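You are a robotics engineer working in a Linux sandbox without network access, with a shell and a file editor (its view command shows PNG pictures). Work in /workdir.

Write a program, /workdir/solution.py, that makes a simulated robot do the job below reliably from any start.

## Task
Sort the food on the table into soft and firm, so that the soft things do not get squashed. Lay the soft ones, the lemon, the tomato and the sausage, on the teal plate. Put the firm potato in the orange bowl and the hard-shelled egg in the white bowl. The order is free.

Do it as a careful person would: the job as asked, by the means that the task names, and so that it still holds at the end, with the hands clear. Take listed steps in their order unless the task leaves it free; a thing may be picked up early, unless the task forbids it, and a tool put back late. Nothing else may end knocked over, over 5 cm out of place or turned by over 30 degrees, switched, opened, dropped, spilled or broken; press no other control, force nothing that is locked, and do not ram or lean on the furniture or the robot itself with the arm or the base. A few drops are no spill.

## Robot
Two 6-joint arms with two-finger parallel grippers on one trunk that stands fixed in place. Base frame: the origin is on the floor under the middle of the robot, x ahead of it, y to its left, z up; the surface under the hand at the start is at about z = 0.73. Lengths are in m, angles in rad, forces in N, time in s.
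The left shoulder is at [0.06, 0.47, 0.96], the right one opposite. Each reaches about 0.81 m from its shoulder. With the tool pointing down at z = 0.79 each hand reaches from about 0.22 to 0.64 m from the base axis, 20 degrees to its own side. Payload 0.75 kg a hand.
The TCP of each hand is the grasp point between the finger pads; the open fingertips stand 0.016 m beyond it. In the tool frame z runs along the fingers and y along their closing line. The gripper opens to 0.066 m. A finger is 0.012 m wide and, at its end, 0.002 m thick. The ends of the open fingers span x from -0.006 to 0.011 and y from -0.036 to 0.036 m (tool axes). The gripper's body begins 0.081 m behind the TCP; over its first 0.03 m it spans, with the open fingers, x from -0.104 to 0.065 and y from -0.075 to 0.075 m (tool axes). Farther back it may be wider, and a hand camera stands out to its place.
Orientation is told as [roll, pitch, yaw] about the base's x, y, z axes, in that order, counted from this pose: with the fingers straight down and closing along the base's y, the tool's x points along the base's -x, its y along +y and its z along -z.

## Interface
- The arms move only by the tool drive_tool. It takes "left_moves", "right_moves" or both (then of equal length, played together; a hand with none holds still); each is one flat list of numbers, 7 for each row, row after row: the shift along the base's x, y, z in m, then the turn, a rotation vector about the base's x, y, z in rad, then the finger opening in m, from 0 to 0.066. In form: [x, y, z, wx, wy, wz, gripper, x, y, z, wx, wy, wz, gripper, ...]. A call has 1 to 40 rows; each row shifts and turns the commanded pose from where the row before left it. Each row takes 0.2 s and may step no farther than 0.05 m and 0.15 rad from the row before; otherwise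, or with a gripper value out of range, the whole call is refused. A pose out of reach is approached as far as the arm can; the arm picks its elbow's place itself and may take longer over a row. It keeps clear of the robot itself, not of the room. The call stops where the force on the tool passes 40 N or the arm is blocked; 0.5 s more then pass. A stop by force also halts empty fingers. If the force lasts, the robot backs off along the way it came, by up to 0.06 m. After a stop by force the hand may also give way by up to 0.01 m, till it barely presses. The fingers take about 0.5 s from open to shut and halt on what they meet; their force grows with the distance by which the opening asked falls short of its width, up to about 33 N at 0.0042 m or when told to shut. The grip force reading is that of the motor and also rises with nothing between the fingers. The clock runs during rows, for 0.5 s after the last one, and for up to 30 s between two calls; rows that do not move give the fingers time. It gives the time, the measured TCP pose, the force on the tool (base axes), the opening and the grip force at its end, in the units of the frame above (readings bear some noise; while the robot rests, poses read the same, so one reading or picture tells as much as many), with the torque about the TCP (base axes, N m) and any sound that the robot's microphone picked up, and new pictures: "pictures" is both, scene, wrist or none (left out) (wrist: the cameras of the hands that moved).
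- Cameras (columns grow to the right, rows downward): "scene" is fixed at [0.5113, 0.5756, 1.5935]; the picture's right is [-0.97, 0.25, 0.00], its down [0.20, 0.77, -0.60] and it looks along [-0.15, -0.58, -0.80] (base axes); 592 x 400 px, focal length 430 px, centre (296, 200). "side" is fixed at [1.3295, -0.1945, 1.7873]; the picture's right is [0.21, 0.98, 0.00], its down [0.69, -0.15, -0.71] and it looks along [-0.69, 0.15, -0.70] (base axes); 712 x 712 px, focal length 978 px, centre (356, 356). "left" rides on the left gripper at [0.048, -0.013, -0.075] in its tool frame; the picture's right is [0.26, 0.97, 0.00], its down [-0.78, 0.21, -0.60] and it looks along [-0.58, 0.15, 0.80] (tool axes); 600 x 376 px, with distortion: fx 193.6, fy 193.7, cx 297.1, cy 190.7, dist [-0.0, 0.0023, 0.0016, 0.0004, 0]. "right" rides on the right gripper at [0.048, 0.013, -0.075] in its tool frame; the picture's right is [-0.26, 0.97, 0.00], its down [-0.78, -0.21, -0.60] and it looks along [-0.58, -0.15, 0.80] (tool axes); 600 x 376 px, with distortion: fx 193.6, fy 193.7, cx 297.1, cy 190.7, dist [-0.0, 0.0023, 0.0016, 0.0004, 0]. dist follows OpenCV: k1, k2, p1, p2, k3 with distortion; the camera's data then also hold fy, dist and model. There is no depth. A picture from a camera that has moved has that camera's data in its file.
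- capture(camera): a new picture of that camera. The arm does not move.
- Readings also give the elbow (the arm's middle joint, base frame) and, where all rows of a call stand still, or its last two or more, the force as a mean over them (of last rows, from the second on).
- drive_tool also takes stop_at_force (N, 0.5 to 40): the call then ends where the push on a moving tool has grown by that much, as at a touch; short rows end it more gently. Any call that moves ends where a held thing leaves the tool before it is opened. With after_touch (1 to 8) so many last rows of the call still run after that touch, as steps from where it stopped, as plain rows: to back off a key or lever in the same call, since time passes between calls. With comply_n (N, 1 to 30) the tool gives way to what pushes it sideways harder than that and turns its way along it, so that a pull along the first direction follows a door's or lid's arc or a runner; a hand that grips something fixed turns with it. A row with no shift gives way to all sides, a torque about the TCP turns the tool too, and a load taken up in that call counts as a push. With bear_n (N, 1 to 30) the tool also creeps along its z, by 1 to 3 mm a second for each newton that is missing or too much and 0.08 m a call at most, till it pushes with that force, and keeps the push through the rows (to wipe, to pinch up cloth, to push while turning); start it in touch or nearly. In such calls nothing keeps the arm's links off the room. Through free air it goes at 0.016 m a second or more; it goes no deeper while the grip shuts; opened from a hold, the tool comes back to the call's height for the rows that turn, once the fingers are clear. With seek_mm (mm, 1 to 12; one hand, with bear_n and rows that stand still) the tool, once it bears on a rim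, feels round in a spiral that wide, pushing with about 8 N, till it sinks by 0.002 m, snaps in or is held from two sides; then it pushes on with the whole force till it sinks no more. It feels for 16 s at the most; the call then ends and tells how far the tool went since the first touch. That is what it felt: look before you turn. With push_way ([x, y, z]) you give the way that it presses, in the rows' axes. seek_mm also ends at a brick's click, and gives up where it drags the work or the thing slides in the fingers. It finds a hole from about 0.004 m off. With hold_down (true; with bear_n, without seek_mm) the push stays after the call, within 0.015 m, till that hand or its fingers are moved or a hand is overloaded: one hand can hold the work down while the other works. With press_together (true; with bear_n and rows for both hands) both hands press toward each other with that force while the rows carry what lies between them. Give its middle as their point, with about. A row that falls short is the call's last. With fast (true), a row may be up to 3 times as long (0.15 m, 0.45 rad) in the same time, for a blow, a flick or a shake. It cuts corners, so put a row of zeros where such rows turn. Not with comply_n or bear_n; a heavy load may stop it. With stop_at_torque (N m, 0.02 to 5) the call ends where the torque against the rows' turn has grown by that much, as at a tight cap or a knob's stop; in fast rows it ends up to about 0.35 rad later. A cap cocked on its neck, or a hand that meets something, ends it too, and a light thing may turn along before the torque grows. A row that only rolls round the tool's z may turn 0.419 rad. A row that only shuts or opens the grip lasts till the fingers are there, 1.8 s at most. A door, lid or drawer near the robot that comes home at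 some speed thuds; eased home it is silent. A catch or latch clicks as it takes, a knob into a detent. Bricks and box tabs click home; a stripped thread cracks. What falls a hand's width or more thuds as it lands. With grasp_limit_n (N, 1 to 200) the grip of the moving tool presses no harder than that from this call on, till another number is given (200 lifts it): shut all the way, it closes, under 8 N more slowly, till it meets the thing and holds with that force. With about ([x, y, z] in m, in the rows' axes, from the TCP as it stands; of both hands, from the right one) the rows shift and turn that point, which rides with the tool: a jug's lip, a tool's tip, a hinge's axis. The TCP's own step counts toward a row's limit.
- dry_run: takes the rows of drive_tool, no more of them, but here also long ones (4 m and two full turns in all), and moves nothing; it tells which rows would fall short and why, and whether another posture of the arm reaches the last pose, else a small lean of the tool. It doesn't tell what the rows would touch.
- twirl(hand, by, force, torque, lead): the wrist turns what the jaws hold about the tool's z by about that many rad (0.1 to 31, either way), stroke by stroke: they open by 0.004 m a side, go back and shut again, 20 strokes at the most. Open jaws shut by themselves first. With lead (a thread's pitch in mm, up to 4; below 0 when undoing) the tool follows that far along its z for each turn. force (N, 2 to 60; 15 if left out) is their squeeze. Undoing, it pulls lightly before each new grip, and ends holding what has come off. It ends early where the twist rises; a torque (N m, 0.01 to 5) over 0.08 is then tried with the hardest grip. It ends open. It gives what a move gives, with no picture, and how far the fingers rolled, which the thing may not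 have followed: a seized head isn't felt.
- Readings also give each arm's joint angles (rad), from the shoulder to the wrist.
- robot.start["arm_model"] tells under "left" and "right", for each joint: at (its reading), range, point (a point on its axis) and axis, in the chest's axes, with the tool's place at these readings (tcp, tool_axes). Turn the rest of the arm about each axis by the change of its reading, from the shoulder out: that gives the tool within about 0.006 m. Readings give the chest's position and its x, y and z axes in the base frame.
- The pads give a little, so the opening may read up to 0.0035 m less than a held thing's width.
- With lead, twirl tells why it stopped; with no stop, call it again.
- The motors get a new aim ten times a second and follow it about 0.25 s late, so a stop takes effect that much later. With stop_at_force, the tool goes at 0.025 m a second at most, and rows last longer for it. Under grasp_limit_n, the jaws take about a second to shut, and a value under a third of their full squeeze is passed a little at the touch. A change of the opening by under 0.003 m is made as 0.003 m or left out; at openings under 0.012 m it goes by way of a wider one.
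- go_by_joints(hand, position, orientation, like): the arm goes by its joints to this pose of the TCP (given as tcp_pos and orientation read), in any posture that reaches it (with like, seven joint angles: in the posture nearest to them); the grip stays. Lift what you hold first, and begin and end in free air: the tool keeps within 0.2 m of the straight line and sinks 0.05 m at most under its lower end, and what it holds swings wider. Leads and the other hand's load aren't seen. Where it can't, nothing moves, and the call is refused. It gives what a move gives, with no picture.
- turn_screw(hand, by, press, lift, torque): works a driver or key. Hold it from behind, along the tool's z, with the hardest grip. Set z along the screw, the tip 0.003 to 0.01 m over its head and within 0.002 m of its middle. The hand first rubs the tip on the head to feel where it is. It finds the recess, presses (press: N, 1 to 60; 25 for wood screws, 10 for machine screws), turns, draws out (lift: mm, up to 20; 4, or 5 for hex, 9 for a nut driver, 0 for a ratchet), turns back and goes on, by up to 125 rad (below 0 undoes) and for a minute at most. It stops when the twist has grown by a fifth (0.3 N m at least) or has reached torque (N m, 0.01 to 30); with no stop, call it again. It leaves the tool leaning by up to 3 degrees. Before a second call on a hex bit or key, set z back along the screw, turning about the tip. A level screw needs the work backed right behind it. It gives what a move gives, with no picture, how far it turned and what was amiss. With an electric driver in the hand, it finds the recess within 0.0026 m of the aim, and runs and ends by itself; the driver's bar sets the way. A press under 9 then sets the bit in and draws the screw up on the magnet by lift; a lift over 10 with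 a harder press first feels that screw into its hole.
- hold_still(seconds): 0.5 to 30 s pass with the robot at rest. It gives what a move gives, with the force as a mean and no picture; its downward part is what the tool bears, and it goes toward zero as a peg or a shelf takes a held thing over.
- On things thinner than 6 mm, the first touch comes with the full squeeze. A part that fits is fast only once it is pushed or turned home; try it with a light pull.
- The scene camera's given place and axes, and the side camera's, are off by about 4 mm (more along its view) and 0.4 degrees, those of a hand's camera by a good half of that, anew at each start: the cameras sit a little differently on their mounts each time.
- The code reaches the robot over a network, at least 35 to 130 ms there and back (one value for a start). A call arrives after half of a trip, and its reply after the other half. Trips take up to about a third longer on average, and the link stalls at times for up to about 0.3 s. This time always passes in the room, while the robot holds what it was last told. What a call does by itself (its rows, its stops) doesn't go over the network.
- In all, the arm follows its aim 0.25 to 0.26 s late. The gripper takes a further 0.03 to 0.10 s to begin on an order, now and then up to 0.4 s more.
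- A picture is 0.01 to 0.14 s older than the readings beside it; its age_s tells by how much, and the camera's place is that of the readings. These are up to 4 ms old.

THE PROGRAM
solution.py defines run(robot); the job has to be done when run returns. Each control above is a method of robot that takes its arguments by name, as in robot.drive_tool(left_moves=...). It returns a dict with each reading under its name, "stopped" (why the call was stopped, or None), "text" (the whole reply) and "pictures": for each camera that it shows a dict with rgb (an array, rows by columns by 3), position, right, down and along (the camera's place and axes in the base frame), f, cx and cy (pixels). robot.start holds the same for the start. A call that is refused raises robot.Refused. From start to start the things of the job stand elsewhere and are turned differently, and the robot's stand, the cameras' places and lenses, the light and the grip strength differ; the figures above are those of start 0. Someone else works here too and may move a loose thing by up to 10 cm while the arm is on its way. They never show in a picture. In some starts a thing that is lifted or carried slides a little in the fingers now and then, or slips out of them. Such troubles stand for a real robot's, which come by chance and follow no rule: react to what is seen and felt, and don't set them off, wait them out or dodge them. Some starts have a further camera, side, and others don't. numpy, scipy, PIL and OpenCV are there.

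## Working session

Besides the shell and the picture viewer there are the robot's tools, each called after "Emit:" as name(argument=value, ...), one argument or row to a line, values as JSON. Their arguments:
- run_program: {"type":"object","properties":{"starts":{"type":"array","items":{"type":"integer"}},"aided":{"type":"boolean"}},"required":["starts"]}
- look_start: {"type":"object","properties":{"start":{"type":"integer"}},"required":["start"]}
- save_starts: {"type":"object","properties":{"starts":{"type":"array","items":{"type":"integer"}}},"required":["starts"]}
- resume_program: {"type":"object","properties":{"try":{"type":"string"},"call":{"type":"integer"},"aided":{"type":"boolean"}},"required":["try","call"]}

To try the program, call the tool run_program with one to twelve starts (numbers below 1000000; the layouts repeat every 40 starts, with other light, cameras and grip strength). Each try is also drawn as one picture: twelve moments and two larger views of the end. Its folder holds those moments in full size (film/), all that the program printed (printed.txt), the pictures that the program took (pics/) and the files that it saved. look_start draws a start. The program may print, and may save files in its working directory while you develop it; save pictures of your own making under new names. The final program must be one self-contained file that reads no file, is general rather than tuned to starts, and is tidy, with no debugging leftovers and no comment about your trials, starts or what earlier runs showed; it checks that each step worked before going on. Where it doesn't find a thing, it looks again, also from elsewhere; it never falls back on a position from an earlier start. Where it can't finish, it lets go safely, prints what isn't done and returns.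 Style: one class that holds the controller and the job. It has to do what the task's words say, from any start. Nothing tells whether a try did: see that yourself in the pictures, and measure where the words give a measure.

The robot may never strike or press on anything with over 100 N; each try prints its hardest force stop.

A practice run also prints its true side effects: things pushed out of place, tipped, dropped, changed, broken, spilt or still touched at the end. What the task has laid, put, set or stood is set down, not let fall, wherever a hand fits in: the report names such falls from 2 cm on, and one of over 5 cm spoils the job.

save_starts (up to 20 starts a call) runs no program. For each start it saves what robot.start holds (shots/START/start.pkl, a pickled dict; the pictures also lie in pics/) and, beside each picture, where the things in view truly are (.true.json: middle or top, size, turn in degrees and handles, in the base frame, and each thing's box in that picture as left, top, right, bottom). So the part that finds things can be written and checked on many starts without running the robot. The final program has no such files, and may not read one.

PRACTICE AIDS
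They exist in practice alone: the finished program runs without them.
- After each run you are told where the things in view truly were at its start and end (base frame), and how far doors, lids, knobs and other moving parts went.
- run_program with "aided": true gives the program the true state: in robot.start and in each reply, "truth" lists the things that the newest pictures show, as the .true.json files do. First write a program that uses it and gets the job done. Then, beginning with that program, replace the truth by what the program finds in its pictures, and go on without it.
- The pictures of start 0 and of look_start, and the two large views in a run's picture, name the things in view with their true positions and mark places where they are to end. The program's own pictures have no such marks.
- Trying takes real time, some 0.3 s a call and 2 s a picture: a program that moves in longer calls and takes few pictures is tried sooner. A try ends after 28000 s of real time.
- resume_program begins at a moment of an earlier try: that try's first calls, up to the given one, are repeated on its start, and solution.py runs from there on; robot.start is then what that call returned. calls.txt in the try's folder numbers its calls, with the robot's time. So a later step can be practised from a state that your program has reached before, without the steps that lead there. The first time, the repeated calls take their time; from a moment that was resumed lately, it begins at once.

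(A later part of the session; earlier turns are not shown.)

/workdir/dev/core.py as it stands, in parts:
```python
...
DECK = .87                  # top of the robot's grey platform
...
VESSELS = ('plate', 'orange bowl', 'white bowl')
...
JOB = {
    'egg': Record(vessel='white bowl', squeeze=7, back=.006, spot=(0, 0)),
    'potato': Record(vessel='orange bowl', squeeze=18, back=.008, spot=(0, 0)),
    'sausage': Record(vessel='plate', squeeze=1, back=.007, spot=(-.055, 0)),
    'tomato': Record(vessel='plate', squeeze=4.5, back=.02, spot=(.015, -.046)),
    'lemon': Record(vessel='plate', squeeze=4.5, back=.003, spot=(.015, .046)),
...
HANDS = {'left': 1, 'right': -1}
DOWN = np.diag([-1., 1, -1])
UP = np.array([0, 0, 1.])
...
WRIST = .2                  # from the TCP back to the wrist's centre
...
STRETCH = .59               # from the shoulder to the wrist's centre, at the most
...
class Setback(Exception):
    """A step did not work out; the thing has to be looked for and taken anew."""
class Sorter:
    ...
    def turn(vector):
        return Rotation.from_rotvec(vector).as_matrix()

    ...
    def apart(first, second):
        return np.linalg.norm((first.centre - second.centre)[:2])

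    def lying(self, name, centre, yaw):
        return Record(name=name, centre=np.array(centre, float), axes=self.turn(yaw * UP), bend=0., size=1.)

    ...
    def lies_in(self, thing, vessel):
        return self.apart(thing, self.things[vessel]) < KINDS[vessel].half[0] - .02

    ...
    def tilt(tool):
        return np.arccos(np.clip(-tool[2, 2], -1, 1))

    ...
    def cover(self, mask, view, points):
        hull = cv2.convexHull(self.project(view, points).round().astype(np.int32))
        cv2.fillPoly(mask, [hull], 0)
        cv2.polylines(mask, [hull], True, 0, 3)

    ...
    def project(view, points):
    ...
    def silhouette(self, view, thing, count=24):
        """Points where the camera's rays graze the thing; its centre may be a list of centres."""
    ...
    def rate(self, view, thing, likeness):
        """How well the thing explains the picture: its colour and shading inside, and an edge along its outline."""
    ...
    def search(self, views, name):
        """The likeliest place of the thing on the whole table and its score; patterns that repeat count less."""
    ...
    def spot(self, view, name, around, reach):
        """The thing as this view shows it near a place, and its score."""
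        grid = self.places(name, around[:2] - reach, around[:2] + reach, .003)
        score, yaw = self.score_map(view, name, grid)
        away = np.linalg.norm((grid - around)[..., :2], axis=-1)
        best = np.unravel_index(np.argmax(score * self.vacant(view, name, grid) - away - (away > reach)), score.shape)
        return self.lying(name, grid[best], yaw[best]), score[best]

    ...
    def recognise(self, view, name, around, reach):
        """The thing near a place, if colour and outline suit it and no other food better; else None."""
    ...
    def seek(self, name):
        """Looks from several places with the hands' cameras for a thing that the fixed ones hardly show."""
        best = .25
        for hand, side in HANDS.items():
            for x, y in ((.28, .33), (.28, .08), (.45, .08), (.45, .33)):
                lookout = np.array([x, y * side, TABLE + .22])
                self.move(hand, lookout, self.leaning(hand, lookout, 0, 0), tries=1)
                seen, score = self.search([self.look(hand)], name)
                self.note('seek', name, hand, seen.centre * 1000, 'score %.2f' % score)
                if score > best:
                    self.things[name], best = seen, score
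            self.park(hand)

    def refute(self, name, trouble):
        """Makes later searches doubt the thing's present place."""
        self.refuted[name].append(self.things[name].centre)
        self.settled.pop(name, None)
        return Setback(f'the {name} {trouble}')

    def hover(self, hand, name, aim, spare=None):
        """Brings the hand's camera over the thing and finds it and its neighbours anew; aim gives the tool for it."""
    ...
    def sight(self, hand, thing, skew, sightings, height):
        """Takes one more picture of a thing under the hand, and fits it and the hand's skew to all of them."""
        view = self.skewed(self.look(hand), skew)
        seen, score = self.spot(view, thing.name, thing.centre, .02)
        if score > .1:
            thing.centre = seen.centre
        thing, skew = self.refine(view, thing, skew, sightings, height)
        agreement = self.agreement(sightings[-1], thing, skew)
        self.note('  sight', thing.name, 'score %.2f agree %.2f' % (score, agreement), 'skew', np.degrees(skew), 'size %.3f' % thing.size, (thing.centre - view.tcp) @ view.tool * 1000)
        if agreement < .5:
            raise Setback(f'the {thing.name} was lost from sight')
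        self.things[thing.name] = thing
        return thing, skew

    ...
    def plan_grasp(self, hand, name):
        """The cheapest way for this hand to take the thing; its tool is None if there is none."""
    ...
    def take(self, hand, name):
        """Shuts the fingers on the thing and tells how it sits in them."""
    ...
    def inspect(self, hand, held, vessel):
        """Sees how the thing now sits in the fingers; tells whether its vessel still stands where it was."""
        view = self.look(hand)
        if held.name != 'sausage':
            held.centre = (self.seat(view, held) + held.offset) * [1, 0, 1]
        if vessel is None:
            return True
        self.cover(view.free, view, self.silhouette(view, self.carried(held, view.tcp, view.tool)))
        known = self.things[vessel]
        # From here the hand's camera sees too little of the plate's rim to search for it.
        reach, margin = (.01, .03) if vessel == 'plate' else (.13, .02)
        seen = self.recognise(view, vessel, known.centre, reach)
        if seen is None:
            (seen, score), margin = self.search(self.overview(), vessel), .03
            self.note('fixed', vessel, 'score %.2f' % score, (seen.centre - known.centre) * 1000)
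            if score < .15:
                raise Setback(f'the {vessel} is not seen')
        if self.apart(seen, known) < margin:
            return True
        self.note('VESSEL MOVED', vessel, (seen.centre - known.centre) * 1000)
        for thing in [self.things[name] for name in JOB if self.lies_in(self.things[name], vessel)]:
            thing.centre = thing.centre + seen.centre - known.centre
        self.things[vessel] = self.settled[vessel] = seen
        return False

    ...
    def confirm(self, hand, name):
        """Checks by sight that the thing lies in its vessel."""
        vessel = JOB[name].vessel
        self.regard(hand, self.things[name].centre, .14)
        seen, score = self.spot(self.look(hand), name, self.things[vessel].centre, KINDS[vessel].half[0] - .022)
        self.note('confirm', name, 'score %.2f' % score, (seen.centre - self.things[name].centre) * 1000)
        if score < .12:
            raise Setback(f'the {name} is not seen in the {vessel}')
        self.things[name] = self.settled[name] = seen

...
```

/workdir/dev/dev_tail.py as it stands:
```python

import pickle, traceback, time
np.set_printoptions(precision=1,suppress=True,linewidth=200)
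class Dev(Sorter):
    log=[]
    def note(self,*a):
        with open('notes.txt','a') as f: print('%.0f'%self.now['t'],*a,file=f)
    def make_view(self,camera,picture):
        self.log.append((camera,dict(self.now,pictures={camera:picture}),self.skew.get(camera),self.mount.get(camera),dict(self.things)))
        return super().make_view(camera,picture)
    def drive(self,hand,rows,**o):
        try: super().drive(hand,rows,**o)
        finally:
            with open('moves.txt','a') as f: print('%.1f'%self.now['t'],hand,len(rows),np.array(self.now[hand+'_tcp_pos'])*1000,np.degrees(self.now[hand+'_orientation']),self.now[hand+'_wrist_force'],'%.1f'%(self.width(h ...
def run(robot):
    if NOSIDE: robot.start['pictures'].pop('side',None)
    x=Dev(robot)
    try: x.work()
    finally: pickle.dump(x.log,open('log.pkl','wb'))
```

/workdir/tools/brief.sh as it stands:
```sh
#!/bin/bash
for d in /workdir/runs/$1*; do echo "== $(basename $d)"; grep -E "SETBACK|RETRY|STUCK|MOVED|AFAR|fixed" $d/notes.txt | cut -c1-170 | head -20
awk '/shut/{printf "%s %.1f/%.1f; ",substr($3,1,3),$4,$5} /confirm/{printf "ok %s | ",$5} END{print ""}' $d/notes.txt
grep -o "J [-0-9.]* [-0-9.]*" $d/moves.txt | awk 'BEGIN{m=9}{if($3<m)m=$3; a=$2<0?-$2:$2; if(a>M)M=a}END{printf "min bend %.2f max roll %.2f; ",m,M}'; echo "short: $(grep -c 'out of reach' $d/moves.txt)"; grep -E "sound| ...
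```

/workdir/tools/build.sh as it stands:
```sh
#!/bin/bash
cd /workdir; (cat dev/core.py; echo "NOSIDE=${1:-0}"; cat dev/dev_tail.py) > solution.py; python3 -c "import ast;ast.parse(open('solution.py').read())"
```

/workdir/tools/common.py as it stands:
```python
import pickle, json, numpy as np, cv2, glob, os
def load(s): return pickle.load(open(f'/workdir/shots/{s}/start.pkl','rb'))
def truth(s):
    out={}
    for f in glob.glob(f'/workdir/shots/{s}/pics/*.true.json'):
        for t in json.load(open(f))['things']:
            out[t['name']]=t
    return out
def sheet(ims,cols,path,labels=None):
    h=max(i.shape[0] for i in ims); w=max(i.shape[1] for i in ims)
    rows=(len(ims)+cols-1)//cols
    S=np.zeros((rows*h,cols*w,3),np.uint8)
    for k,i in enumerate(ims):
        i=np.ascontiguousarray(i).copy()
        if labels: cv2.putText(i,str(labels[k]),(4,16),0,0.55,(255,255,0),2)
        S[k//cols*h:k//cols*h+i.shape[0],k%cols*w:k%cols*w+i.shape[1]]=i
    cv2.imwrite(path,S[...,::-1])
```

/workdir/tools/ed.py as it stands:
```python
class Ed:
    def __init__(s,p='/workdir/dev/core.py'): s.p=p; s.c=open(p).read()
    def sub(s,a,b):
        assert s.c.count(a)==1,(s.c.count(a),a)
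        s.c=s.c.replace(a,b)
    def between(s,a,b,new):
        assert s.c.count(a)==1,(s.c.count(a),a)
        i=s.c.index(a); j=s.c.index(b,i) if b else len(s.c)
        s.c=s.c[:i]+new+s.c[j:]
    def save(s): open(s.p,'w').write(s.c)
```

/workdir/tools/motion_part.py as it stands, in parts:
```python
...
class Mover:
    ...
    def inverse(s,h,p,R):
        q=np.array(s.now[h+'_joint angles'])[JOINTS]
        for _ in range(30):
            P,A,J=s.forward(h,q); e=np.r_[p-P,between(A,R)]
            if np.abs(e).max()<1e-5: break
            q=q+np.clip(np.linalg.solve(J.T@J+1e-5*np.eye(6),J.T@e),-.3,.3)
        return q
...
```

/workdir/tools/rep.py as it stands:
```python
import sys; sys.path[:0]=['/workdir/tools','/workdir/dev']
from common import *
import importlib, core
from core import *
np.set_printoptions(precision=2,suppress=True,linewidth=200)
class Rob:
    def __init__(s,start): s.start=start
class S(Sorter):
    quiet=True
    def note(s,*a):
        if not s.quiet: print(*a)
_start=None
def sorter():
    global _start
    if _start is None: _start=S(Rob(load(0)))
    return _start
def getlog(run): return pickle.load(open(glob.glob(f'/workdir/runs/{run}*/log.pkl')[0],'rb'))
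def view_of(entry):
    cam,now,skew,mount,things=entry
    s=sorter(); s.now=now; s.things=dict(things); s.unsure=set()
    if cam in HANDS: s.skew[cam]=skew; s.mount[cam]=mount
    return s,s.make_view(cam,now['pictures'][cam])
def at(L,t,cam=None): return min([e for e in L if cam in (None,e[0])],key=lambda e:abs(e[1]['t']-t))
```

View /workdir/view/a.png

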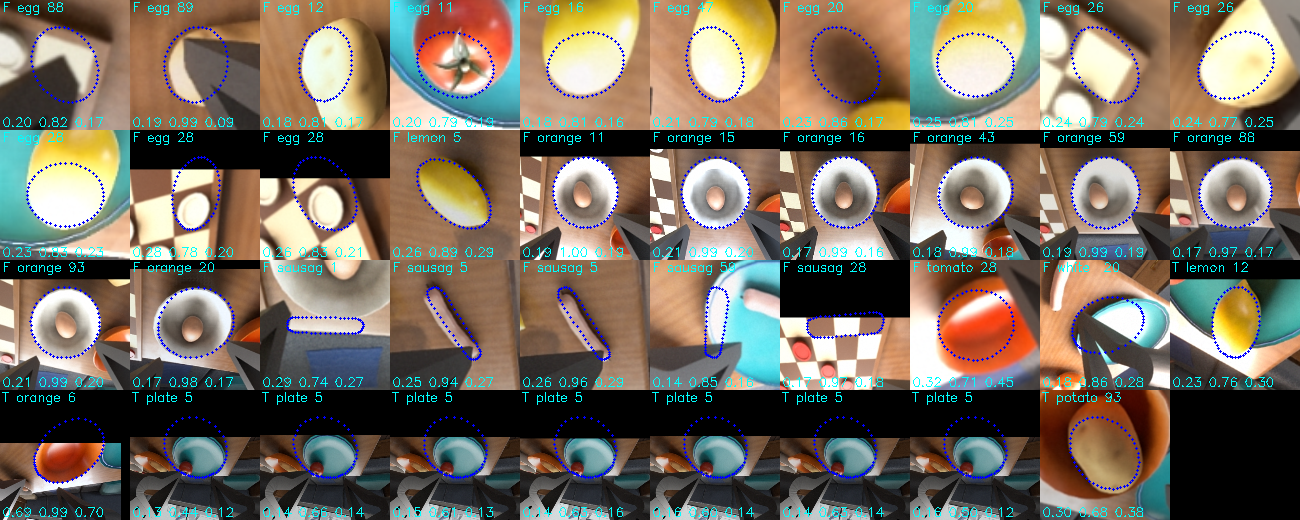

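```bash
cd /workdir; python3 - <<'E'
import sys; sys.path.insert(0,'tools')
from ed import Ed
e=Ed()
e.sub("DECK = .87                  # top of the robot's grey platform\n","DECK = .87                  # top of the robot's grey platform\nDECK_FRONT = .16\n")
e.sub("""BODY = np.array([(x, y, -.081) for x in np.linspace(-.104, .065, 6) for y in np.linspace(-.075, .075, 5)])
""","""BODY = np.array([(x, y, -.081) for x in np.linspace(-.104, .065, 6) for y in np.linspace(-.075, .075, 5)])
# The corners of the hand that come nearest to the platform.
CORNERS = np.array([(x, side * y, z) for side in (1, -1) for x, y, z in (
    (-.043, .07, -.06), (.047, .07, -.06), (0, .083, -.06), (.085, 0, -.118), (0, .088, -.12))])
""")
e.sub("""        return self.turn(tilt * np.array([np.sin(bearing), -np.cos(bearing), 0])) @ self.turn(yaw * UP) @ DOWN
""","""        tool = self.turn(tilt * np.array([np.sin(bearing), -np.cos(bearing), 0])) @ self.turn(yaw * UP) @ DOWN
        for _ in range(13):     # beside the platform, the hand has to lean away from it
            corners = point + CORNERS @ tool.T
            if np.maximum(corners[:, 0] - DECK_FRONT, corners[:, 2] - DECK - .01).min() > .004:
                return tool if np.linalg.norm(way - WRIST * tool[:, 2]) < STRETCH or 0 not in backs else None
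            tool = self.turn([0, .05, 0]) @ tool
        return None
""")
e.sub("""                return tool if np.linalg.norm(way - WRIST * tool[:, 2]) < STRETCH or 0 not in backs else None
""","""                stretch = max(np.linalg.norm(way - (WRIST + back) * tool[:, 2]) for back in backs)
                return tool if stretch < STRETCH else None
""")
e.sub("            corners = point + CORNERS @ tool.T\n","            corners = point + (CORNERS - [0, 0, min(backs)]) @ tool.T\n")
e.between("        seen, score = self.spot(view, name, around, reach)\n        if score < .15","        sightings = []\n        seen, skew","""        seen, score = self.spot(view, name, around, reach)
        rivals = [other for other in (JOB if name in JOB else VESSELS) if other != name]
        if score < .12 or any(self.spot(view, other, seen.centre, .024)[1] > score + .1 for other in rivals):
            self.note('  not', name, 'score %.2f' % score)
            return None
""")
e.sub("if colour and outline suit it and no other food better; else None.","if colour and outline suit it and nothing else better; else None.")
e.sub("return seen if agreement > .55 and agreement + score > .9 else None","return seen if agreement > .55 and agreement + score > (1 if name in JOB else .9) else None")
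e.sub("rank[np.linalg.norm(grid - place, axis=-1) < .04] *= .4","rank[np.linalg.norm(grid - place, axis=-1) < .04] *= .5")
e.sub("""        if agreement < .5:
            raise Setback(f'the {thing.name} was lost from sight')
""","""        if agreement < (.65 if thing.name in JOB else .5) or thing.size < .945:
            raise self.refute(thing.name, 'does not look right from close by')
""")
e.sub("""            vessel = surveyed
""","""            vessel, self.refuted[name] = surveyed, []
""")
e.sub("""        self.attempts = dict.fromkeys(JOB, 0)
""","""        self.attempts = dict.fromkeys(JOB, 0)
        self.failed = {name: [] for name in JOB}                # hands and tools with which taking it went wrong
""")
e.sub("""            cost = (100 * max(.01 - room, 0) + .1 * abs(yaw - bearing) + 15 * (width - 2 * short) + 30 * back
                    + self.tilt(tool) + 2 * abs(tool[2, 1]))
""","""            failures = sum(used == hand and np.linalg.norm(self.between(pose, tool)) < .5
                           for used, pose in self.failed[name])
            cost = (100 * max(.01 - room, 0) + .1 * abs(yaw - bearing) + 15 * (width - 2 * short) + 30 * back
                    + self.tilt(tool) + 2 * abs(tool[2, 1]) + .5 * failures)
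""")
e.between("        self.hover(hand, name, lambda: self.plan_grasp","        self.skew[hand] = skew\n","""        try:
            self.hover(hand, name, lambda: self.plan_grasp(hand, name).tool, spare=vessel)
            if self.lies_in(self.things[name], vessel):
                self.settled[name] = self.things[name]
                return
            self.settled.pop(name, None)
            held = self.take(hand, name)
        except Setback:
            self.failed[name].append((hand, self.pose(hand)[1]))
            raise
""")
e.save()
E
cat > tools/treplay.py <<'E'
from feat import *
def work(f):
    L=pickle.load(open(f,'rb')); out=[]; tag=f.split('/')[-2]
    if len(L[0])!=5: return out
    i=0
    while i<len(L)-1:
        e=L[i]; cam,now,_,_,things=e; i+=1
        if not things: continue
        closed=[h for h in HANDS if now[h+'_grip_force']>.7 or now[h+'_gripper_width']<.03]
        if cam in HANDS:
            X,v=view_of(e); nxt=L[i][4]
            if closed:
                ves=min(VESSELS,key=lambda n:np.linalg.norm((things[n].centre-v.tcp)[:2]))
                if np.linalg.norm((things[ves].centre-v.tcp)[:2])>.09: continue
                n={'white bowl':'egg','orange bowl':'potato'}.get(ves) or ('sausage' if now[cam+'_gripper_width']<.04 else 'lemon')
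                th=X.lying(n,v.tcp+JOB[n].back*v.tool[:,2],np.arctan2(v.tool[1,0],v.tool[0,0])); X.cover(v.free,v,X.silhouette(v,th))
                reach=.01 if ves=='plate' else .13
                sc=X.spot(v,ves,things[ves].centre,reach)[1]; seen=X.recognise(v,ves,things[ves].centre,reach)
                out.append(('inspect '+ves,tag,now['t'],sc,X.apart(seen,nxt[ves]) if seen else np.nan))
            elif v.tcp[2]<.87:
                n=min(JOB,key=lambda n:np.linalg.norm(things[n].centre-v.tcp-.05*v.tool[:,2]))
                if nxt[n] is things[n] or X.apart(nxt[n],things[n])>.02 or np.linalg.norm(np.cross(things[n].centre-v.tcp,v.tool[:,2]))>.025: continue
                seen,sc=X.spot(v,n,things[n].centre,.02); out.append(('sight '+n,tag,now['t'],sc,X.apart(seen,nxt[n])))
        else:
            es=[e]
            if L[i][0]=='side' : es.append(L[i]); i+=1
            if not closed or i>=len(L): continue
            vs=[view_of(x)[1] for x in es]; X=sorter(); tcp=np.array(now[closed[0]+'_tcp_pos'])
            ves=min(VESSELS,key=lambda n:np.linalg.norm((things[n].centre-tcp)[:2]))
            for k in range(1,len(vs)+1):
                seen,sc=X.search(vs[:k],ves); out.append((f'fixed{k} '+ves,tag,now['t'],sc,X.apart(seen,L[i][4][ves])))
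    return out
if __name__=='__main__':
    from multiprocessing import Pool
    O=sum(Pool(2).map(work,sorted(glob.glob('/workdir/runs/02[1-9]_*/log.pkl')),1),[]); pickle.dump(O,open('/workdir/data/replay.pkl','wb'))
    for k in sorted({o[0] for o in O}):
        a=np.array([o[3:] for o in O if o[0]==k]); print(k.ljust(20),len(a),'score',np.percentile(a[:,0],[0,5,50]),'none',np.isnan(a[:,1]).sum(),'err',np.nanpercentile(a[:,1],[50,95,100])*1000)
E
cd tools; export OMP_NUM_THREADS=1 OPENBLAS_NUM_THREADS=1; time python3 treplay.py; grep -h -c "^[0-9]* fixed" ../runs/02[347]*/notes.txt | tr '\n' ' '
```

```text
fixed1 plate         3 score [0.15 0.16 0.29] none 0 err [20.52 26.74 27.44]
fixed2 plate         2 score [0.2  0.21 0.26] none 0 err [15.18 25.5  26.65]
inspect orange bowl  31 score [0.16 0.2  0.45] none 1 err [ 2.81  8.34 11.71]
inspect plate        96 score [0.   0.19 0.52] none 5 err [ 3.17 14.   50.64]
inspect white bowl   30 score [0.31 0.35 0.66] none 0 err [1.05 3.62 6.3 ]
sight egg            99 score [0.03 0.08 0.38] none 0 err [ 2.09  5.48 10.77]
sight lemon          96 score [0.22 0.35 0.54] none 0 err [2.1  4.35 6.49]
sight potato         159 score [0.19 0.24 0.39] none 0 err [2.23 4.32 6.27]
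sight sausage        91 score [0.15 0.19 0.34] none 0 err [ 2.57 17.97 21.83]
sight tomato         116 score [0.11 0.4  0.54] none 0 err [ 2.37  6.09 10.24]
1 0 0 0 0 0 0 0 0 0 0 0 0 1 0 0 0 0 0 0 0 0 
real	1m0.240s
user	1m49.427s
sys	0m5.502s
```

```bash
cd /workdir/tools; python3 - <<'E'
import pickle,numpy as np
for o in pickle.load(open('/workdir/data/replay.pkl','rb')):
    if o[0][:5] in('fixed','inspe') and not o[4]<.012 or o[0][:5]=='fixed': print(o[0],o[1],'%.0f s score %.2f err %.0f'%(o[2],o[3],o[4]*1000))
E
grep -E "fixed|MOVED" ../runs/02*/notes.txt | cut -c9-130
```

```text
inspect plate 021_start5 236 s score 0.00 err nan
fixed1 plate 021_start5 236 s score 0.29 err 27
fixed2 plate 021_start5 236 s score 0.31 err 27
inspect orange bowl 023_start12 133 s score 0.16 err nan
inspect plate 023_start12 365 s score 0.13 err nan
fixed1 plate 023_start12 365 s score 0.15 err 3
fixed2 plate 023_start12 365 s score 0.20 err 4
inspect plate 023_start17 229 s score 0.48 err 51
inspect plate 023_start17 245 s score 0.11 err nan
inspect plate 023_start5 269 s score 0.40 err 14
inspect plate 023_start5 347 s score 0.32 err 15
inspect plate 023_start9 281 s score 0.22 err 17
inspect plate 023_start9 284 s score 0.14 err nan
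inspect plate 024_start52 288 s score 0.26 err 16
inspect plate 024_start52 365 s score 0.13 err nan
fixed1 plate 024_start52 365 s score 0.29 err 21
inspect plate 027_start45 272 s score 0.56 err 14
inspect plate 027_start45 348 s score 0.44 err 13
inspect plate 027_start59 293 s score 0.24 err 14
021_start5/notes.txt:236 fixed plate score 0.49 [ 4.2 27.3 -1.2]
023_start12/notes.txt:286 VESSEL MOVED plate [ -7.7 -15.4   0. ]
023_start12/notes.txt:365 fixed plate score 0.33 [-0.2 -4.8  0.2]
023_start17/notes.txt:229 VESSEL MOVED plate [ 11.5 -49.2   0.5]
023_start17/notes.txt:245 VESSEL MOVED plate [-7.8 51.1 -0. ]
023_start9/notes.txt:281 VESSEL MOVED plate [-15.4 -16.3   1. ]
024_start52/notes.txt:365 fixed plate score 0.35 [-23.7   3.7   0.2]
024_start52/notes.txt:365 VESSEL MOVED plate [ -4.7 -14.3   0.2]
027_start93/notes.txt:137 VESSEL MOVED orange bowl [ 0.1 14.  -1.3]
```

```bash
cd /workdir; python3 - <<'E'
import sys; sys.path.insert(0,'tools')
from ed import Ed
e=Ed()
e.sub("""        if score > .1:
            thing.centre = seen.centre
""","""        if score > max(.1, 1.3 * self.rate(view, thing, self.tables[thing.name][view.code])):
            thing.centre = seen.centre
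""")
e.sub("""            if score < .15:
                raise Setback(f'the {vessel} is not seen')
""","""            if score < (.08 if self.apart(seen, known) < margin else .25):
                raise Setback(f'the {vessel} is not seen')
""")
e.sub("        best = .25\n","        best = .18\n")
e.sub("""        if score < .12:
            raise Setback(f'the {name} is not seen in""","""        if score < .1:
            raise Setback(f'the {name} is not seen in""")
e.save()
d=Ed('/workdir/dev/dev_tail.py')
d.sub("    def drive(self","""    def inspect(self,hand,held,vessel):
        for c in ('scene','side'):
            if c in self.robot.start['pictures']: self.log.append((c,dict(self.now,pictures={c:self.robot.capture(camera=c)['pictures'][c]}),None,None,dict(self.things)))
        return super().inspect(hand,held,vessel)
    def drive(self""")
d.sub("    if NOSIDE: robot","    if NOSIDE or round(robot.start['left_tcp_pos'][0],4) in BLIND: robot")
d.save()
from common import *
print([round(load(s)['left_tcp_pos'][0],4) for s in (86,94,18)])
E
sed -i 's/echo "NOSIDE=${1:-0}"/echo "NOSIDE=${1:-0}; BLIND=[${2:-}]"/' tools/build.sh; cat tools/tplan.py | head -30
```

```text
[0.372, 0.3649, 0.3337]
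import sys,time; sys.path.insert(0,'/workdir/tools')
from mkset import *
np.set_printoptions(precision=0,suppress=True,linewidth=200)
tl=lambda R:np.degrees(np.arccos(min(1,-R[2,2])))
for s in range(20):
    X=Sorter(Record(start=load(s))); X.things=true_things(X,truth(s)); X.on_table=[t.centre[:2] for t in X.things.values()]; out=[]; t0=time.time()
    for n in JOB:
        for k in range(2):
            h=X.best_hand(n); v=JOB[n].vessel; g=X.plan_grasp(h,n); th=X.things[n]
            direct=X.serving(h,v) is not None
            p=th.centre-g.back*g.tool[:,2]
            held=Record(name=n,centre=(th.centre-p)@g.tool,axes=g.tool.T@th.axes,bend=0,size=1,width=2*KINDS[n].half[1]-.003)
            r=X.plan_release(h,held,v if direct else None); X.things[n]=X.carried(held,r.point,r.tool)
            X.things[n]=X.lying(n,np.r_[X.things[n].centre[:2],X.ground(X.things[n].centre)+KINDS[n].height],X.heading(X.things[n]))
            out.append(f"{n[:3]}{h[0].upper()}{'' if direct else '*'} t{tl(g.tool):.0f} r{min(g.room*1e3,99):.0f}>t{tl(r.tool):.0f} l{r.lift*1e3:.0f} r{min(r.room*1e3,99):.0f}")
            if direct: break
    print(s,' | '.join(out),'%.0fs'%(time.time()-t0))
```

```bash
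cd /workdir; python3 - <<'E'
import sys; sys.path.insert(0,'tools')
from ed import Ed
e=Ed('/workdir/tools/tplan.py')
e.sub("range(20)","range(30)"); e.sub(" l{r.lift*1e3:.0f} r{min(r.room*1e3,99):.0f}",""); e.sub("X=Sorter(Record(start=load(s)));","X=Sorter(Record(start=load(s))); X.note=lambda *a:0;")
e.save()
E
python3 tools/tplan.py | sed -n '21,30p'; python3 tools/tplan.py | grep -c '\*'; tools/build.sh 0 "0.372,0.3649,0.3337"
```

```text
20 eggR t0 r36>t32 | potL t0 r73>t30 | sauL t0 r44>t0 | tomL t3 r29>t8 | lemL t0 r99>t8 2s
21 eggR t0 r50>t3 | potL t7 r18>t11 | sauL t0 r63>t0 | tomL t0 r34>t5 | lemL t0 r27>t6 2s
22 eggR t0 r35>t1 | potR t0 r60>t32 | sauL t0 r6>t7 | tomL t5 r60>t23 | lemL t0 r50>t24 2s
23 eggR t0 r10>t3 | potR t0 r34>t16 | sauL t0 r48>t0 | tomL t0 r28>t9 | lemL t0 r27>t9 2s
24 eggR t0 r54>t21 | potL t7 r67>t39 | sauL t0 r28>t3 | tomL t13 r25>t21 | lemL t0 r99>t22 2s
25 eggR t0 r22>t38 | potR t0 r59>t24 | sauL t0 r40>t3 | tomL t0 r41>t23 | lemL t0 r56>t24 2s
26 eggR t0 r20>t0 | potR t20 r8>t2 | sauL t0 r54>t0 | tomL t30 r22>t14 | lemL t0 r65>t15 2s
27 eggR t0 r17>t2 | potR t0 r59>t28 | sauL t0 r57>t6 | tomL t0 r50>t26 | lemL t0 r56>t26 2s
28 eggR t9 r12>t13 | potL t7 r37>t37 | sauL t0 r41>t0 | tomL t0 r55>t8 | lemL t0 r86>t9 2s
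29 eggR t0 r19>t13 | potR t0 r59>t39 | sauL t0 r39>t0 | tomL t11 r57>t6 | lemL t0 r93>t8 2s
0
```

Emit:
run_program(
  starts=[26,28,86,94,18,21],
)

```text
start 26: the program ran to its end; ended at 455 s after 319 calls; force stops 0; side effects: none; picture: runs/034_start26/film.png
truly, at the start (base frame, m): lemon middle [0.297, 0.095, 0.758]; teal melamine plate middle [0.596, 0.202, 0.74], turned 85.0 degrees; tomato middle [0.337, -0.14, 0.756]; sausage middle [0.297, 0.267, 0.742]; potato middle [0.223, -0.15, 0.756], turned 84.0 degrees; orange melamine bowl middle [0.47, -0.083, 0.758], turned 180.0 degrees; egg middle [0.346, -0.203, 0.749], turned -135.0 degrees; white melamine bowl middle [0.483, -0.248, 0.758], turned -96.0 degrees; cream checker middle [0.38, -0.373, 0.746], turned -168.0 degrees; cream checker middle [0.34, -0.413, 0.746], turned -118.0 degrees; cream checker middle [0.42, -0.413, 0.746], turned -171.0 degrees; cream checker middle [0.34, -0.493, 0.746], turned -119.0 degrees
truly, at the end (base frame, m): lemon middle [0.634, 0.238, 0.762]; teal melamine plate middle [0.596, 0.202, 0.74], turned 85.0 degrees; tomato middle [0.574, 0.162, 0.76]; sausage middle [0.555, 0.224, 0.746]; potato middle [0.467, -0.08, 0.761], turned 57.0 degrees; orange melamine bowl middle [0.47, -0.083, 0.758], turned 180.0 degrees; egg middle [0.482, -0.249, 0.753], turned 138.0 degrees; white melamine bowl middle [0.483, -0.248, 0.758], turned -96.0 degrees; cream checker middle [0.34, -0.413, 0.746], turned -118.0 degrees; cream checker middle [0.38, -0.373, 0.746], turned -168.0 degrees; cream checker middle [0.34, -0.493, 0.746], turned -119.0 degrees; cream checker middle [0.42, -0.413, 0.746], turned -171.0 degrees; cream checker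 middle [0.38, -0.533, 0.746], turned -177.0 degrees
Starting anew with the tomato: the tomato does not look right from close by

start 28: the program ran to its end; ended at 400 s after 281 calls; force stops 0; side effects: none; picture: runs/034_start28/film.png
truly, at the start (base frame, m): lemon middle [0.399, 0.178, 0.758]; teal melamine plate middle [0.601, 0.276, 0.74], turned -84.0 degrees; tomato middle [0.357, 0.055, 0.756]; sausage middle [0.393, 0.298, 0.742]; potato middle [0.331, -0.049, 0.756], turned -64.0 degrees; orange melamine bowl middle [0.593, 0.03, 0.758], turned -180.0 degrees; egg middle [0.411, 0.011, 0.749], turned -111.0 degrees; white melamine bowl middle [0.565, -0.135, 0.758], turned 77.0 degrees; cream checker middle [0.503, -0.26, 0.746], turned -168.0 degrees; cream checker middle [0.463, -0.3, 0.746], turned -118.0 degrees; cream checker middle [0.543, -0.3, 0.746], turned -171.0 degrees; cream checker middle [0.463, -0.38, 0.746], turned -119.0 degrees
truly, at the end (base frame, m): lemon middle [0.644, 0.316, 0.762]; teal melamine plate middle [0.601, 0.276, 0.74], turned -84.0 degrees; tomato middle [0.604, 0.228, 0.76]; sausage middle [0.545, 0.294, 0.746]; potato middle [0.591, 0.028, 0.76], turned -33.0 degrees; orange melamine bowl middle [0.592, 0.034, 0.758], turned 178.0 degrees; egg middle [0.569, -0.136, 0.753], turned -59.0 degrees; white melamine bowl middle [0.565, -0.135, 0.758], turned 77.0 degrees; cream checker middle [0.463, -0.3, 0.746], turned -118.0 degrees; cream checker middle [0.463, -0.38, 0.746], turned -119.0 degrees

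start 86: the program ran to its end; ended at 716 s after 479 calls; force stops 0; side effects: none; picture: runs/034_start86/film.png
truly, at the start (base frame, m): lemon middle [0.291, 0.215, 0.758]; teal melamine plate middle [0.568, 0.294, 0.74], turned 105.0 degrees; tomato middle [0.428, 0.081, 0.756]; sausage middle [0.283, 0.332, 0.742]; potato middle [0.301, 0.03, 0.756], turned -84.0 degrees; orange melamine bowl middle [0.569, 0.03, 0.758], turned -180.0 degrees; egg middle [0.244, -0.049, 0.749], turned -72.0 degrees; white melamine bowl middle [0.626, -0.126, 0.758], turned -97.0 degrees; cream checker middle [0.479, -0.26, 0.746], turned -168.0 degrees; cream checker middle [0.439, -0.3, 0.746], turned -118.0 degrees; cream checker middle [0.519, -0.3, 0.746], turned -171.0 degrees
truly, at the end (base frame, m): lemon middle [0.599, 0.34, 0.762]; teal melamine plate middle [0.567, 0.294, 0.74], turned 105.0 degrees; tomato middle [0.568, 0.252, 0.76]; sausage middle [0.513, 0.315, 0.746]; potato middle [0.571, 0.028, 0.76], turned -38.0 degrees; orange melamine bowl middle [0.567, 0.032, 0.758], turned -180.0 degrees; egg middle [0.353, -0.006, 0.749], turned -44.0 degrees; white melamine bowl middle [0.711, -0.08, 0.758], turned -97.0 degrees; cream checker middle [0.439, -0.3, 0.746], turned -118.0 degrees; cream checker middle [0.439, -0.38, 0.746], turned -119.0 degrees; cream checker middle [0.479, -0.26, 0.746], turned -168.0 degrees; cream checker middle [0.439, -0.46, 0.746], turned -100.0 degrees
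Trying again with the egg: the right hand does not reach a place for the egg
Trying again with the egg: the right hand does not reach a place for the egg
Trying again with the egg: the right hand does not reach a place for the egg
Not done: the egg is not known to lie in the white bowl.

start 94: the program ran to its end; ended at 380 s after 277 calls; force stops 0; side effects: none; picture: runs/034_start94/film.png
truly, at the start (base frame, m): lemon middle [0.327, 0.174, 0.758]; teal melamine plate middle [0.663, 0.249, 0.74], turned 97.0 degrees; tomato middle [0.354, 0.043, 0.756]; sausage middle [0.435, 0.287, 0.742]; potato middle [0.326, -0.064, 0.756], turned -14.0 degrees; orange melamine bowl middle [0.526, 0.022, 0.758], turned -68.0 degrees; egg middle [0.333, -0.124, 0.755], turned 110.0 degrees; white melamine bowl middle [0.57, -0.149, 0.758], turned 180.0 degrees; cream checker middle [0.48, -0.279, 0.746], turned -168.0 degrees; cream checker middle [0.44, -0.319, 0.746], turned -118.0 degrees; cream checker middle [0.52, -0.319, 0.746], turned -171.0 degrees; cream checker middle [0.44, -0.399, 0.746], turned -119.0 degrees
truly, at the end (base frame, m): lemon middle [0.697, 0.286, 0.762]; teal melamine plate middle [0.663, 0.249, 0.74], turned 97.0 degrees; tomato middle [0.674, 0.199, 0.76]; sausage middle [0.608, 0.268, 0.746]; potato middle [0.524, 0.02, 0.76], turned 33.0 degrees; orange melamine bowl middle [0.523, 0.017, 0.758], turned -63.0 degrees; egg middle [0.576, -0.145, 0.753], turned 152.0 degrees; white melamine bowl middle [0.57, -0.149, 0.758], turned 180.0 degrees; cream checker middle [0.44, -0.319, 0.746], turned -118.0 degrees; cream checker middle [0.44, -0.399, 0.746], turned -119.0 degrees; cream checker middle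 [0.48, -0.279, 0.746], turned -168.0 degrees

start 18: the program ran to its end; ended at 367 s after 266 calls; force stops 0; side effects: none; picture: runs/034_start18/film.png
truly, at the start (base frame, m): lemon middle [0.369, 0.103, 0.758]; teal melamine plate middle [0.653, 0.19, 0.74], turned 37.0 degrees; tomato middle [0.294, 0.005, 0.756]; sausage middle [0.311, 0.19, 0.742]; potato middle [0.387, -0.145, 0.756], turned 37.0 degrees; orange melamine bowl middle [0.545, -0.07, 0.758], turned 180.0 degrees; egg middle [0.398, -0.228, 0.75], turned -105.0 degrees; white melamine bowl middle [0.583, -0.225, 0.758], turned -178.0 degrees; cream checker middle [0.455, -0.36, 0.746], turned -168.0 degrees; cream checker middle [0.415, -0.4, 0.746], turned -118.0 degrees; cream checker middle [0.495, -0.4, 0.746], turned -171.0 degrees; cream checker middle [0.415, -0.48, 0.746], turned -119.0 degrees
truly, at the end (base frame, m): lemon middle [0.699, 0.231, 0.762]; teal melamine plate middle [0.653, 0.19, 0.74], turned 37.0 degrees; tomato middle [0.655, 0.14, 0.76]; sausage middle [0.61, 0.213, 0.746]; potato middle [0.549, -0.067, 0.76], turned 47.0 degrees; orange melamine bowl middle [0.545, -0.07, 0.758], turned 180.0 degrees; egg middle [0.581, -0.217, 0.753], turned -50.0 degrees; white melamine bowl middle [0.583, -0.225, 0.758], turned -178.0 degrees; cream checker middle [0.415, -0.4, 0.746], turned -118.0 degrees; cream checker middle [0.455, -0.36, 0.746], turned -168.0 degrees; cream checker middle [0.415, -0.48, 0.746], turned -119.0 degrees

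start 21: the program ran to its end; ended at 374 s after 271 calls; force stops 0; side effects: none; picture: runs/034_start21/film.png
truly, at the start (base frame, m): lemon middle [0.367, 0.158, 0.758]; teal melamine plate middle [0.593, 0.298, 0.74], turned 167.0 degrees; tomato middle [0.301, 0.041, 0.756]; sausage middle [0.3, 0.304, 0.742]; potato middle [0.303, -0.06, 0.756], turned 6.0 degrees; orange melamine bowl middle [0.472, 0.03, 0.758], turned 180.0 degrees; egg middle [0.338, -0.21, 0.749], turned 66.0 degrees; white melamine bowl middle [0.524, -0.137, 0.758], turned 92.0 degrees; cream checker middle [0.382, -0.26, 0.746], turned -168.0 degrees; cream checker middle [0.342, -0.3, 0.746], turned -118.0 degrees; cream checker middle [0.422, -0.3, 0.746], turned -171.0 degrees
truly, at the end (base frame, m): lemon middle [0.631, 0.329, 0.762]; teal melamine plate middle [0.593, 0.298, 0.74], turned 167.0 degrees; tomato middle [0.593, 0.248, 0.76]; sausage middle [0.538, 0.311, 0.746]; potato middle [0.479, 0.026, 0.76], turned -33.0 degrees; orange melamine bowl middle [0.474, 0.027, 0.758], turned -180.0 degrees; egg middle [0.527, -0.13, 0.753], turned 109.0 degrees; white melamine bowl middle [0.524, -0.137, 0.758], turned 92.0 degrees; cream checker middle [0.344, -0.297, 0.746], turned -118.0 degrees; cream checker middle [0.343, -0.377, 0.746], turned -119.0 degrees; cream checker middle [0.384, -0.257, 0.746], turned -168.0 degrees; cream checker middle [0.342, -0.457, 0.746], turned -100.0 degrees; cream checker middle [0.383, -0.417, 0.746], turned -178.0 degrees; cream checker middle [0.424, -0.297, 0.746], turned -171.0 degrees; cream checker middle [0.382, -0.497, 0.746], turned -160.0 degrees; cream checker middle [0.342, -0.537, 0.746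], turned -128.0 degrees
```

```bash
cd /workdir; tools/brief.sh 031; grep -h seek runs/031_*/notes.txt | cut -c1-100 | head -40
```

```text
== 031*
min bend 9.00 max roll 0.00; short: grep: /workdir/runs/031*/notes.txt: No such file or directory
awk: fatal: cannot open file `/workdir/runs/031*/notes.txt' for reading: No such file or directory
grep: /workdir/runs/031*/moves.txt: No such file or directory
grep: /workdir/runs/031*/moves.txt: No such file or directory
grep: /workdir/runs/031*/moves.txt: No such file or directory
grep: runs/031_*/notes.txt: No such file or directory
```

```bash
cd /workdir; tools/brief.sh 034 | cut -c1-220; grep -v survey runs/034_start86/notes.txt | sed -n 1,48p | cut -c1-130; grep -B7 -A1 SETBACK runs/034_start26/notes.txt | cut -c1-140
```

```text
== 034_start18
egg 41.7/5.7; ok 0.68 | pot 62.0/16.5; ok 0.39 | sau 16.0/3.8; ok 0.64 | tom 62.0/4.7; ok 0.76 | lem 55.4/6.1; ok 0.82 | 
min bend 0.58 max roll 0.10; short: 0
== 034_start21
egg 44.8/5.2; ok 0.72 | pot 61.8/16.2; ok 0.40 | sau 17.8/2.6; ok 0.51 | tom 60.8/4.0; ok 0.75 | lem 55.4/5.2; ok 0.65 | 
min bend 0.41 max roll 0.27; short: 0
== 034_start26
269 SETBACK tomato the tomato does not look right from close by
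350 STUCK 0.0642 5
353 STUCK 0.0642 6
357 STUCK 0.0642 7
360 STUCK 0.0635 10
egg 40.7/7.0; ok 0.72 | pot 61.6/18.2; ok 0.48 | sau 18.2/2.0; ok 0.45 | tom 64.2/5.1; ok 0.70 | lem 55.5/2.8; ok 0.79 | 
min bend 0.41 max roll 0.41; short: 0
== 034_start28
egg 39.4/8.2; ok 0.65 | pot 62.0/15.4; ok 0.41 | sau 17.7/2.3; ok 0.41 | tom 61.4/3.8; ok 0.65 | lem 55.2/3.8; ok 0.58 | 
min bend 0.53 max roll 0.11; short: 0
== 034_start86
76 fixed white bowl score 0.77 [84.1 20.9 -0.3]
76 VESSEL MOVED white bowl [84.1 20.9 -0.3]
78 RETRY the right hand does not reach a place for the egg
79 RETRY the right hand does not reach a place for the egg
81 RETRY the right hand does not reach a place for the egg
egg 40.3/9.3; egg 40.3/7.0; pot 61.5/15.9; ok 0.35 | sau 20.6/1.0; ok 0.46 | tom 63.5/3.4; ok 0.77 | lem 55.7/4.2; ok 0.76 | egg 40.6/8.5; egg 41.5/6.2; egg 38.6/9.6; egg 40.9/7.0; egg 38.9/7.5; 
min bend 0.36 max roll 0.17; short: 0
== 034_start94
pot 62.4/15.2; ok 0.39 | egg 41.8/5.4; ok 0.70 | sau 18.6/1.0; ok 0.49 | tom 61.8/4.5; ok 0.68 | lem 55.0/5.5; ok 0.76 | 
min bend 0.65 max roll 0.10; short: 0
20   sees white bowl score 0.69 agree 0.95 moved [ 5.  24.6  0.4]
20   sees orange bowl score 0.47 agree 0.89 moved [-3.5 16.3  0.1]
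23   sight white bowl score 0.73 agree 0.97 skew [-2.2  1.3  0. ] size 1.001 [ -1.9  -1.7 159.4]
26   sight white bowl score 0.72 agree 0.89 skew [-2.3  1.7  0. ] size 1.000 [-5.   0.4 87. ]
26 visit white bowl [ 623.9 -120.9  786.3] skew [2.1 1.7 0.8]
33   sees egg score 0.62 agree 0.93 moved [15.7 40.1 -0.1]
33   sees potato score 0.56 agree 0.82 moved [-5.5 26.1 -0. ]
41   sees egg score 0.47 agree 0.90 moved [ 2.4 -4.2  0.1]
41   sees potato score 0.39 agree 0.92 moved [-0.6 -4.6  0.1]
41 take egg right tilt 0 room 29.6 back 6.0
46   sight egg score 0.45 agree 0.88 skew [ 0. -0. -0.] size 0.998 [  0.7  -0.2 130.2]
48   sight egg score 0.42 agree 0.90 skew [-0.1  0.8  0. ] size 0.998 [ 1.4  2.  82.8]
52   sight egg score 0.43 agree 0.85 skew [-0.5  0.3  0. ] size 0.998 [-1.   0.5 54.7]
55   sight egg score 0.37 agree 0.86 skew [-0.5  0.1  0. ] size 0.997 [ 1.1 -1.1 36.6]
58 down egg [-0.3  2.2 -0.9] [0.8, 4.7, 4.0]
60 shut egg 40.300000000000004 9.3
61 seat egg [-0.9  0.   4.7] [-1.4  1.   5.7]
61 carry egg bottom 26
64 carry egg bottom 26
66 carry egg bottom 26
67 carry egg bottom 26
69 carry egg bottom 26
70 carry egg bottom 78
73 carry egg bottom 78
76 seat egg [-0.9  0.   4.7] [-0.5  1.   4.6]
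76   not white bowl score 0.03
76 fixed white bowl score 0.77 [84.1 20.9 -0.3]
76 VESSEL MOVED white bowl [84.1 20.9 -0.3]
78 RETRY the right hand does not reach a place for the egg
79 RETRY the right hand does not reach a place for the egg
81 RETRY the right hand does not reach a place for the egg
81 carry egg bottom 74
83 carry egg bottom 26
84 carry egg bottom 54
87 carry egg bottom 26
89 carry egg bottom 26
91 seat egg [-0.1 -0.   3.6] [-0.8  1.1  5. ]
91 release egg [374.6  -0.3 759.3] tilt 2
95 at [-0.8 -1.5 -1.9] 40.300000000000004 [-2.2, -3.0, 3.6]
117   sees egg score 0.54 agree 0.97 moved [ 5.1 30.9  0. ]
117   sees tomato score 0.28 agree 0.69 moved [-9.5 18.2  0. ]
117   sees potato score 0.41 agree 0.87 moved [ 4.7 20.1 -0.1]
120   sees egg score 0.44 agree 0.95 moved [2.6 0.1 0. ]
120   sees tomato score 0.45 agree 0.92 moved [-6.  19.5 -0. ]
120   sees potato score 0.31 agree 0.76 moved [ 2.6 -0.2  0. ]
120 take egg right tilt 5 room 16.2 back 6.0
124   sight egg score 0.42 agree 0.96 skew [0.  0.3 0. ] size 1.007 [ -1.1  -1.  128.6]
126   sight egg score 0.43 agree 0.94 skew [-0.3  0.7  0. ] size 1.007 [-1.9  4.  79.2]
255   sees potato score 0.15 agree 0.78 moved [28.3  2.9  3.6]
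255 take tomato left tilt 30 room 17.8 back 20.0
257   sight tomato score 0.38 agree 0.97 skew [-0.1  3.5 -0. ] size 1.044 [  0.3   1.9 129.8]
260   sight tomato score 0.32 agree 0.84 skew [-1.3  0.6 -0. ] size 1.066 [-2.   2.6 90.5]
263   sight tomato score 0.18 agree 0.89 skew [0.7 0.2 0. ] size 1.078 [-0.7 -4.1 54.9]
266   sight tomato score 0.11 agree 0.66 skew [2. 0. 0.] size 1.086 [ 0.5 -0.3 37. ]
269   sight tomato score 0.13 agree 0.64 skew [ 3.1 -0.1  0. ] size 1.097 [-0.2  0.1 36.1]
269 SETBACK tomato the tomato does not look right from close by
279 survey plate [594.  198.1 749. ] score 0.59
```

```bash
cd /workdir; grep -v -E "survey|carry" runs/034_start26/notes.txt | awk '$1>280 && $1<365' | cut -c1-140; cat > tools/vsight.py <<'E'
from rep import *
# vsight.py run name t0 t1
L=getlog(sys.argv[1]); n=sys.argv[2]; ims=[];lab=[]
for i,e in enumerate(L[:-1]):
    if float(sys.argv[3])<=e[1]['t']<=float(sys.argv[4]) and e[0] in HANDS:
        X,v=view_of(e); im=e[1]['pictures'][e[0]]['rgb'].copy()
        for p in X.project(v,X.silhouette(v,L[i+1][4][n],48)).round().astype(int): cv2.circle(im,tuple(p.tolist()),1,(0,0,255),-1)
        ims.append(im[:330,100:500]); lab.append('%.0f'%e[1]['t'])
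sheet(ims,3,'/workdir/view/a.png',lab)
E
cd tools; python3 vsight.py 034_start26 tomato 254 270; python3 -c "
from common import *
print({tuple(truth(s)['tomato']['size']) for s in range(30)},{tuple(truth(s)['egg']['size']) for s in range(30)}, truth(26)['tomato'])"
```

```text
293   sees plate score 0.57 agree 0.98 moved [-6.7  2.3  0.1]
293   sees sausage score 0.45 agree 0.97 moved [-3.5  0.8 -0.1]
295   sight plate score 0.53 agree 1.00 skew [-0.   0.6  0. ] size 1.001 [-55.1   0.8 153.8]
298   sight plate score 0.50 agree 1.00 skew [-0. -0.  0.] size 1.003 [-47.7   0.5  93.2]
298 visit plate [595.8 199.5 750.3] skew [2.6 3.6 0.1]
306   sees tomato score 0.38 agree 0.98 moved [3.5 1.  0.4]
306   sees orange bowl score 0.37 agree 0.72 moved [ 6.7 26.8  0.1]
306   sees white bowl score 0.28 agree 0.78 moved [-2.2 10.9 -1.1]
306   sees potato score 0.18 agree 0.79 moved [ 7.9 -2.3  4.1]
306 take tomato left tilt 30 room 30.3 back 20.0
309   sight tomato score 0.39 agree 0.97 skew [1.3 3.1 0. ] size 1.040 [  2.6  -2.3 131.8]
311   sight tomato score 0.36 agree 0.87 skew [-0.1  0.8 -0. ] size 1.064 [-3.1  1.2 89.5]
315   sight tomato score 0.26 agree 0.89 skew [ 1.2 -0.4  0. ] size 1.078 [-0.6 -3.9 54.4]
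317   sight tomato score 0.26 agree 0.92 skew [ 1.8 -1.2  0. ] size 1.088 [-1.4 -2.  36.4]
319   sight tomato score 0.22 agree 0.95 skew [ 2.1 -1.3  0. ] size 1.092 [-1.7 -1.8 35.7]
321   sight tomato score 0.23 agree 0.97 skew [ 2.3 -1.4  0. ] size 1.094 [-0.4 -1.2 35.1]
324 down tomato [ 1.9 -1.   0.9] [-8.8, 21.1, 8.2]
325 shut tomato 64.19999999999999 5.1
326 seat tomato [ 2.9 -0.  20.6] [ 4.2 -0.1 15.8]
342 seat tomato [ 2.9 -0.  20.6] [ 4.7  0.3 17.9]
342   sees plate score 0.52 agree 0.99 moved [-3.1 -7.7 -0.6]
342 release tomato [583.  156.6 793.5] tilt 14
347 at [ 0.9 -1.4  2.8] 64.19999999999999 [-20.3, 12.0, 2.2]
350 STUCK 0.0642 5
353 STUCK 0.0642 6
357 STUCK 0.0642 7
360 STUCK 0.0635 10Traceback (most recent call last):
  File "<string>", line 3, in <module>
    print({tuple(truth(s)['tomato']['size']) for s in range(30)},{tuple(truth(s)['egg']['size']) for s in range(30)}, truth(26)['tomato'])
                 ~~~~~~~~~~~~~~~~~~^^^^^^^^
KeyError: 'size'
```

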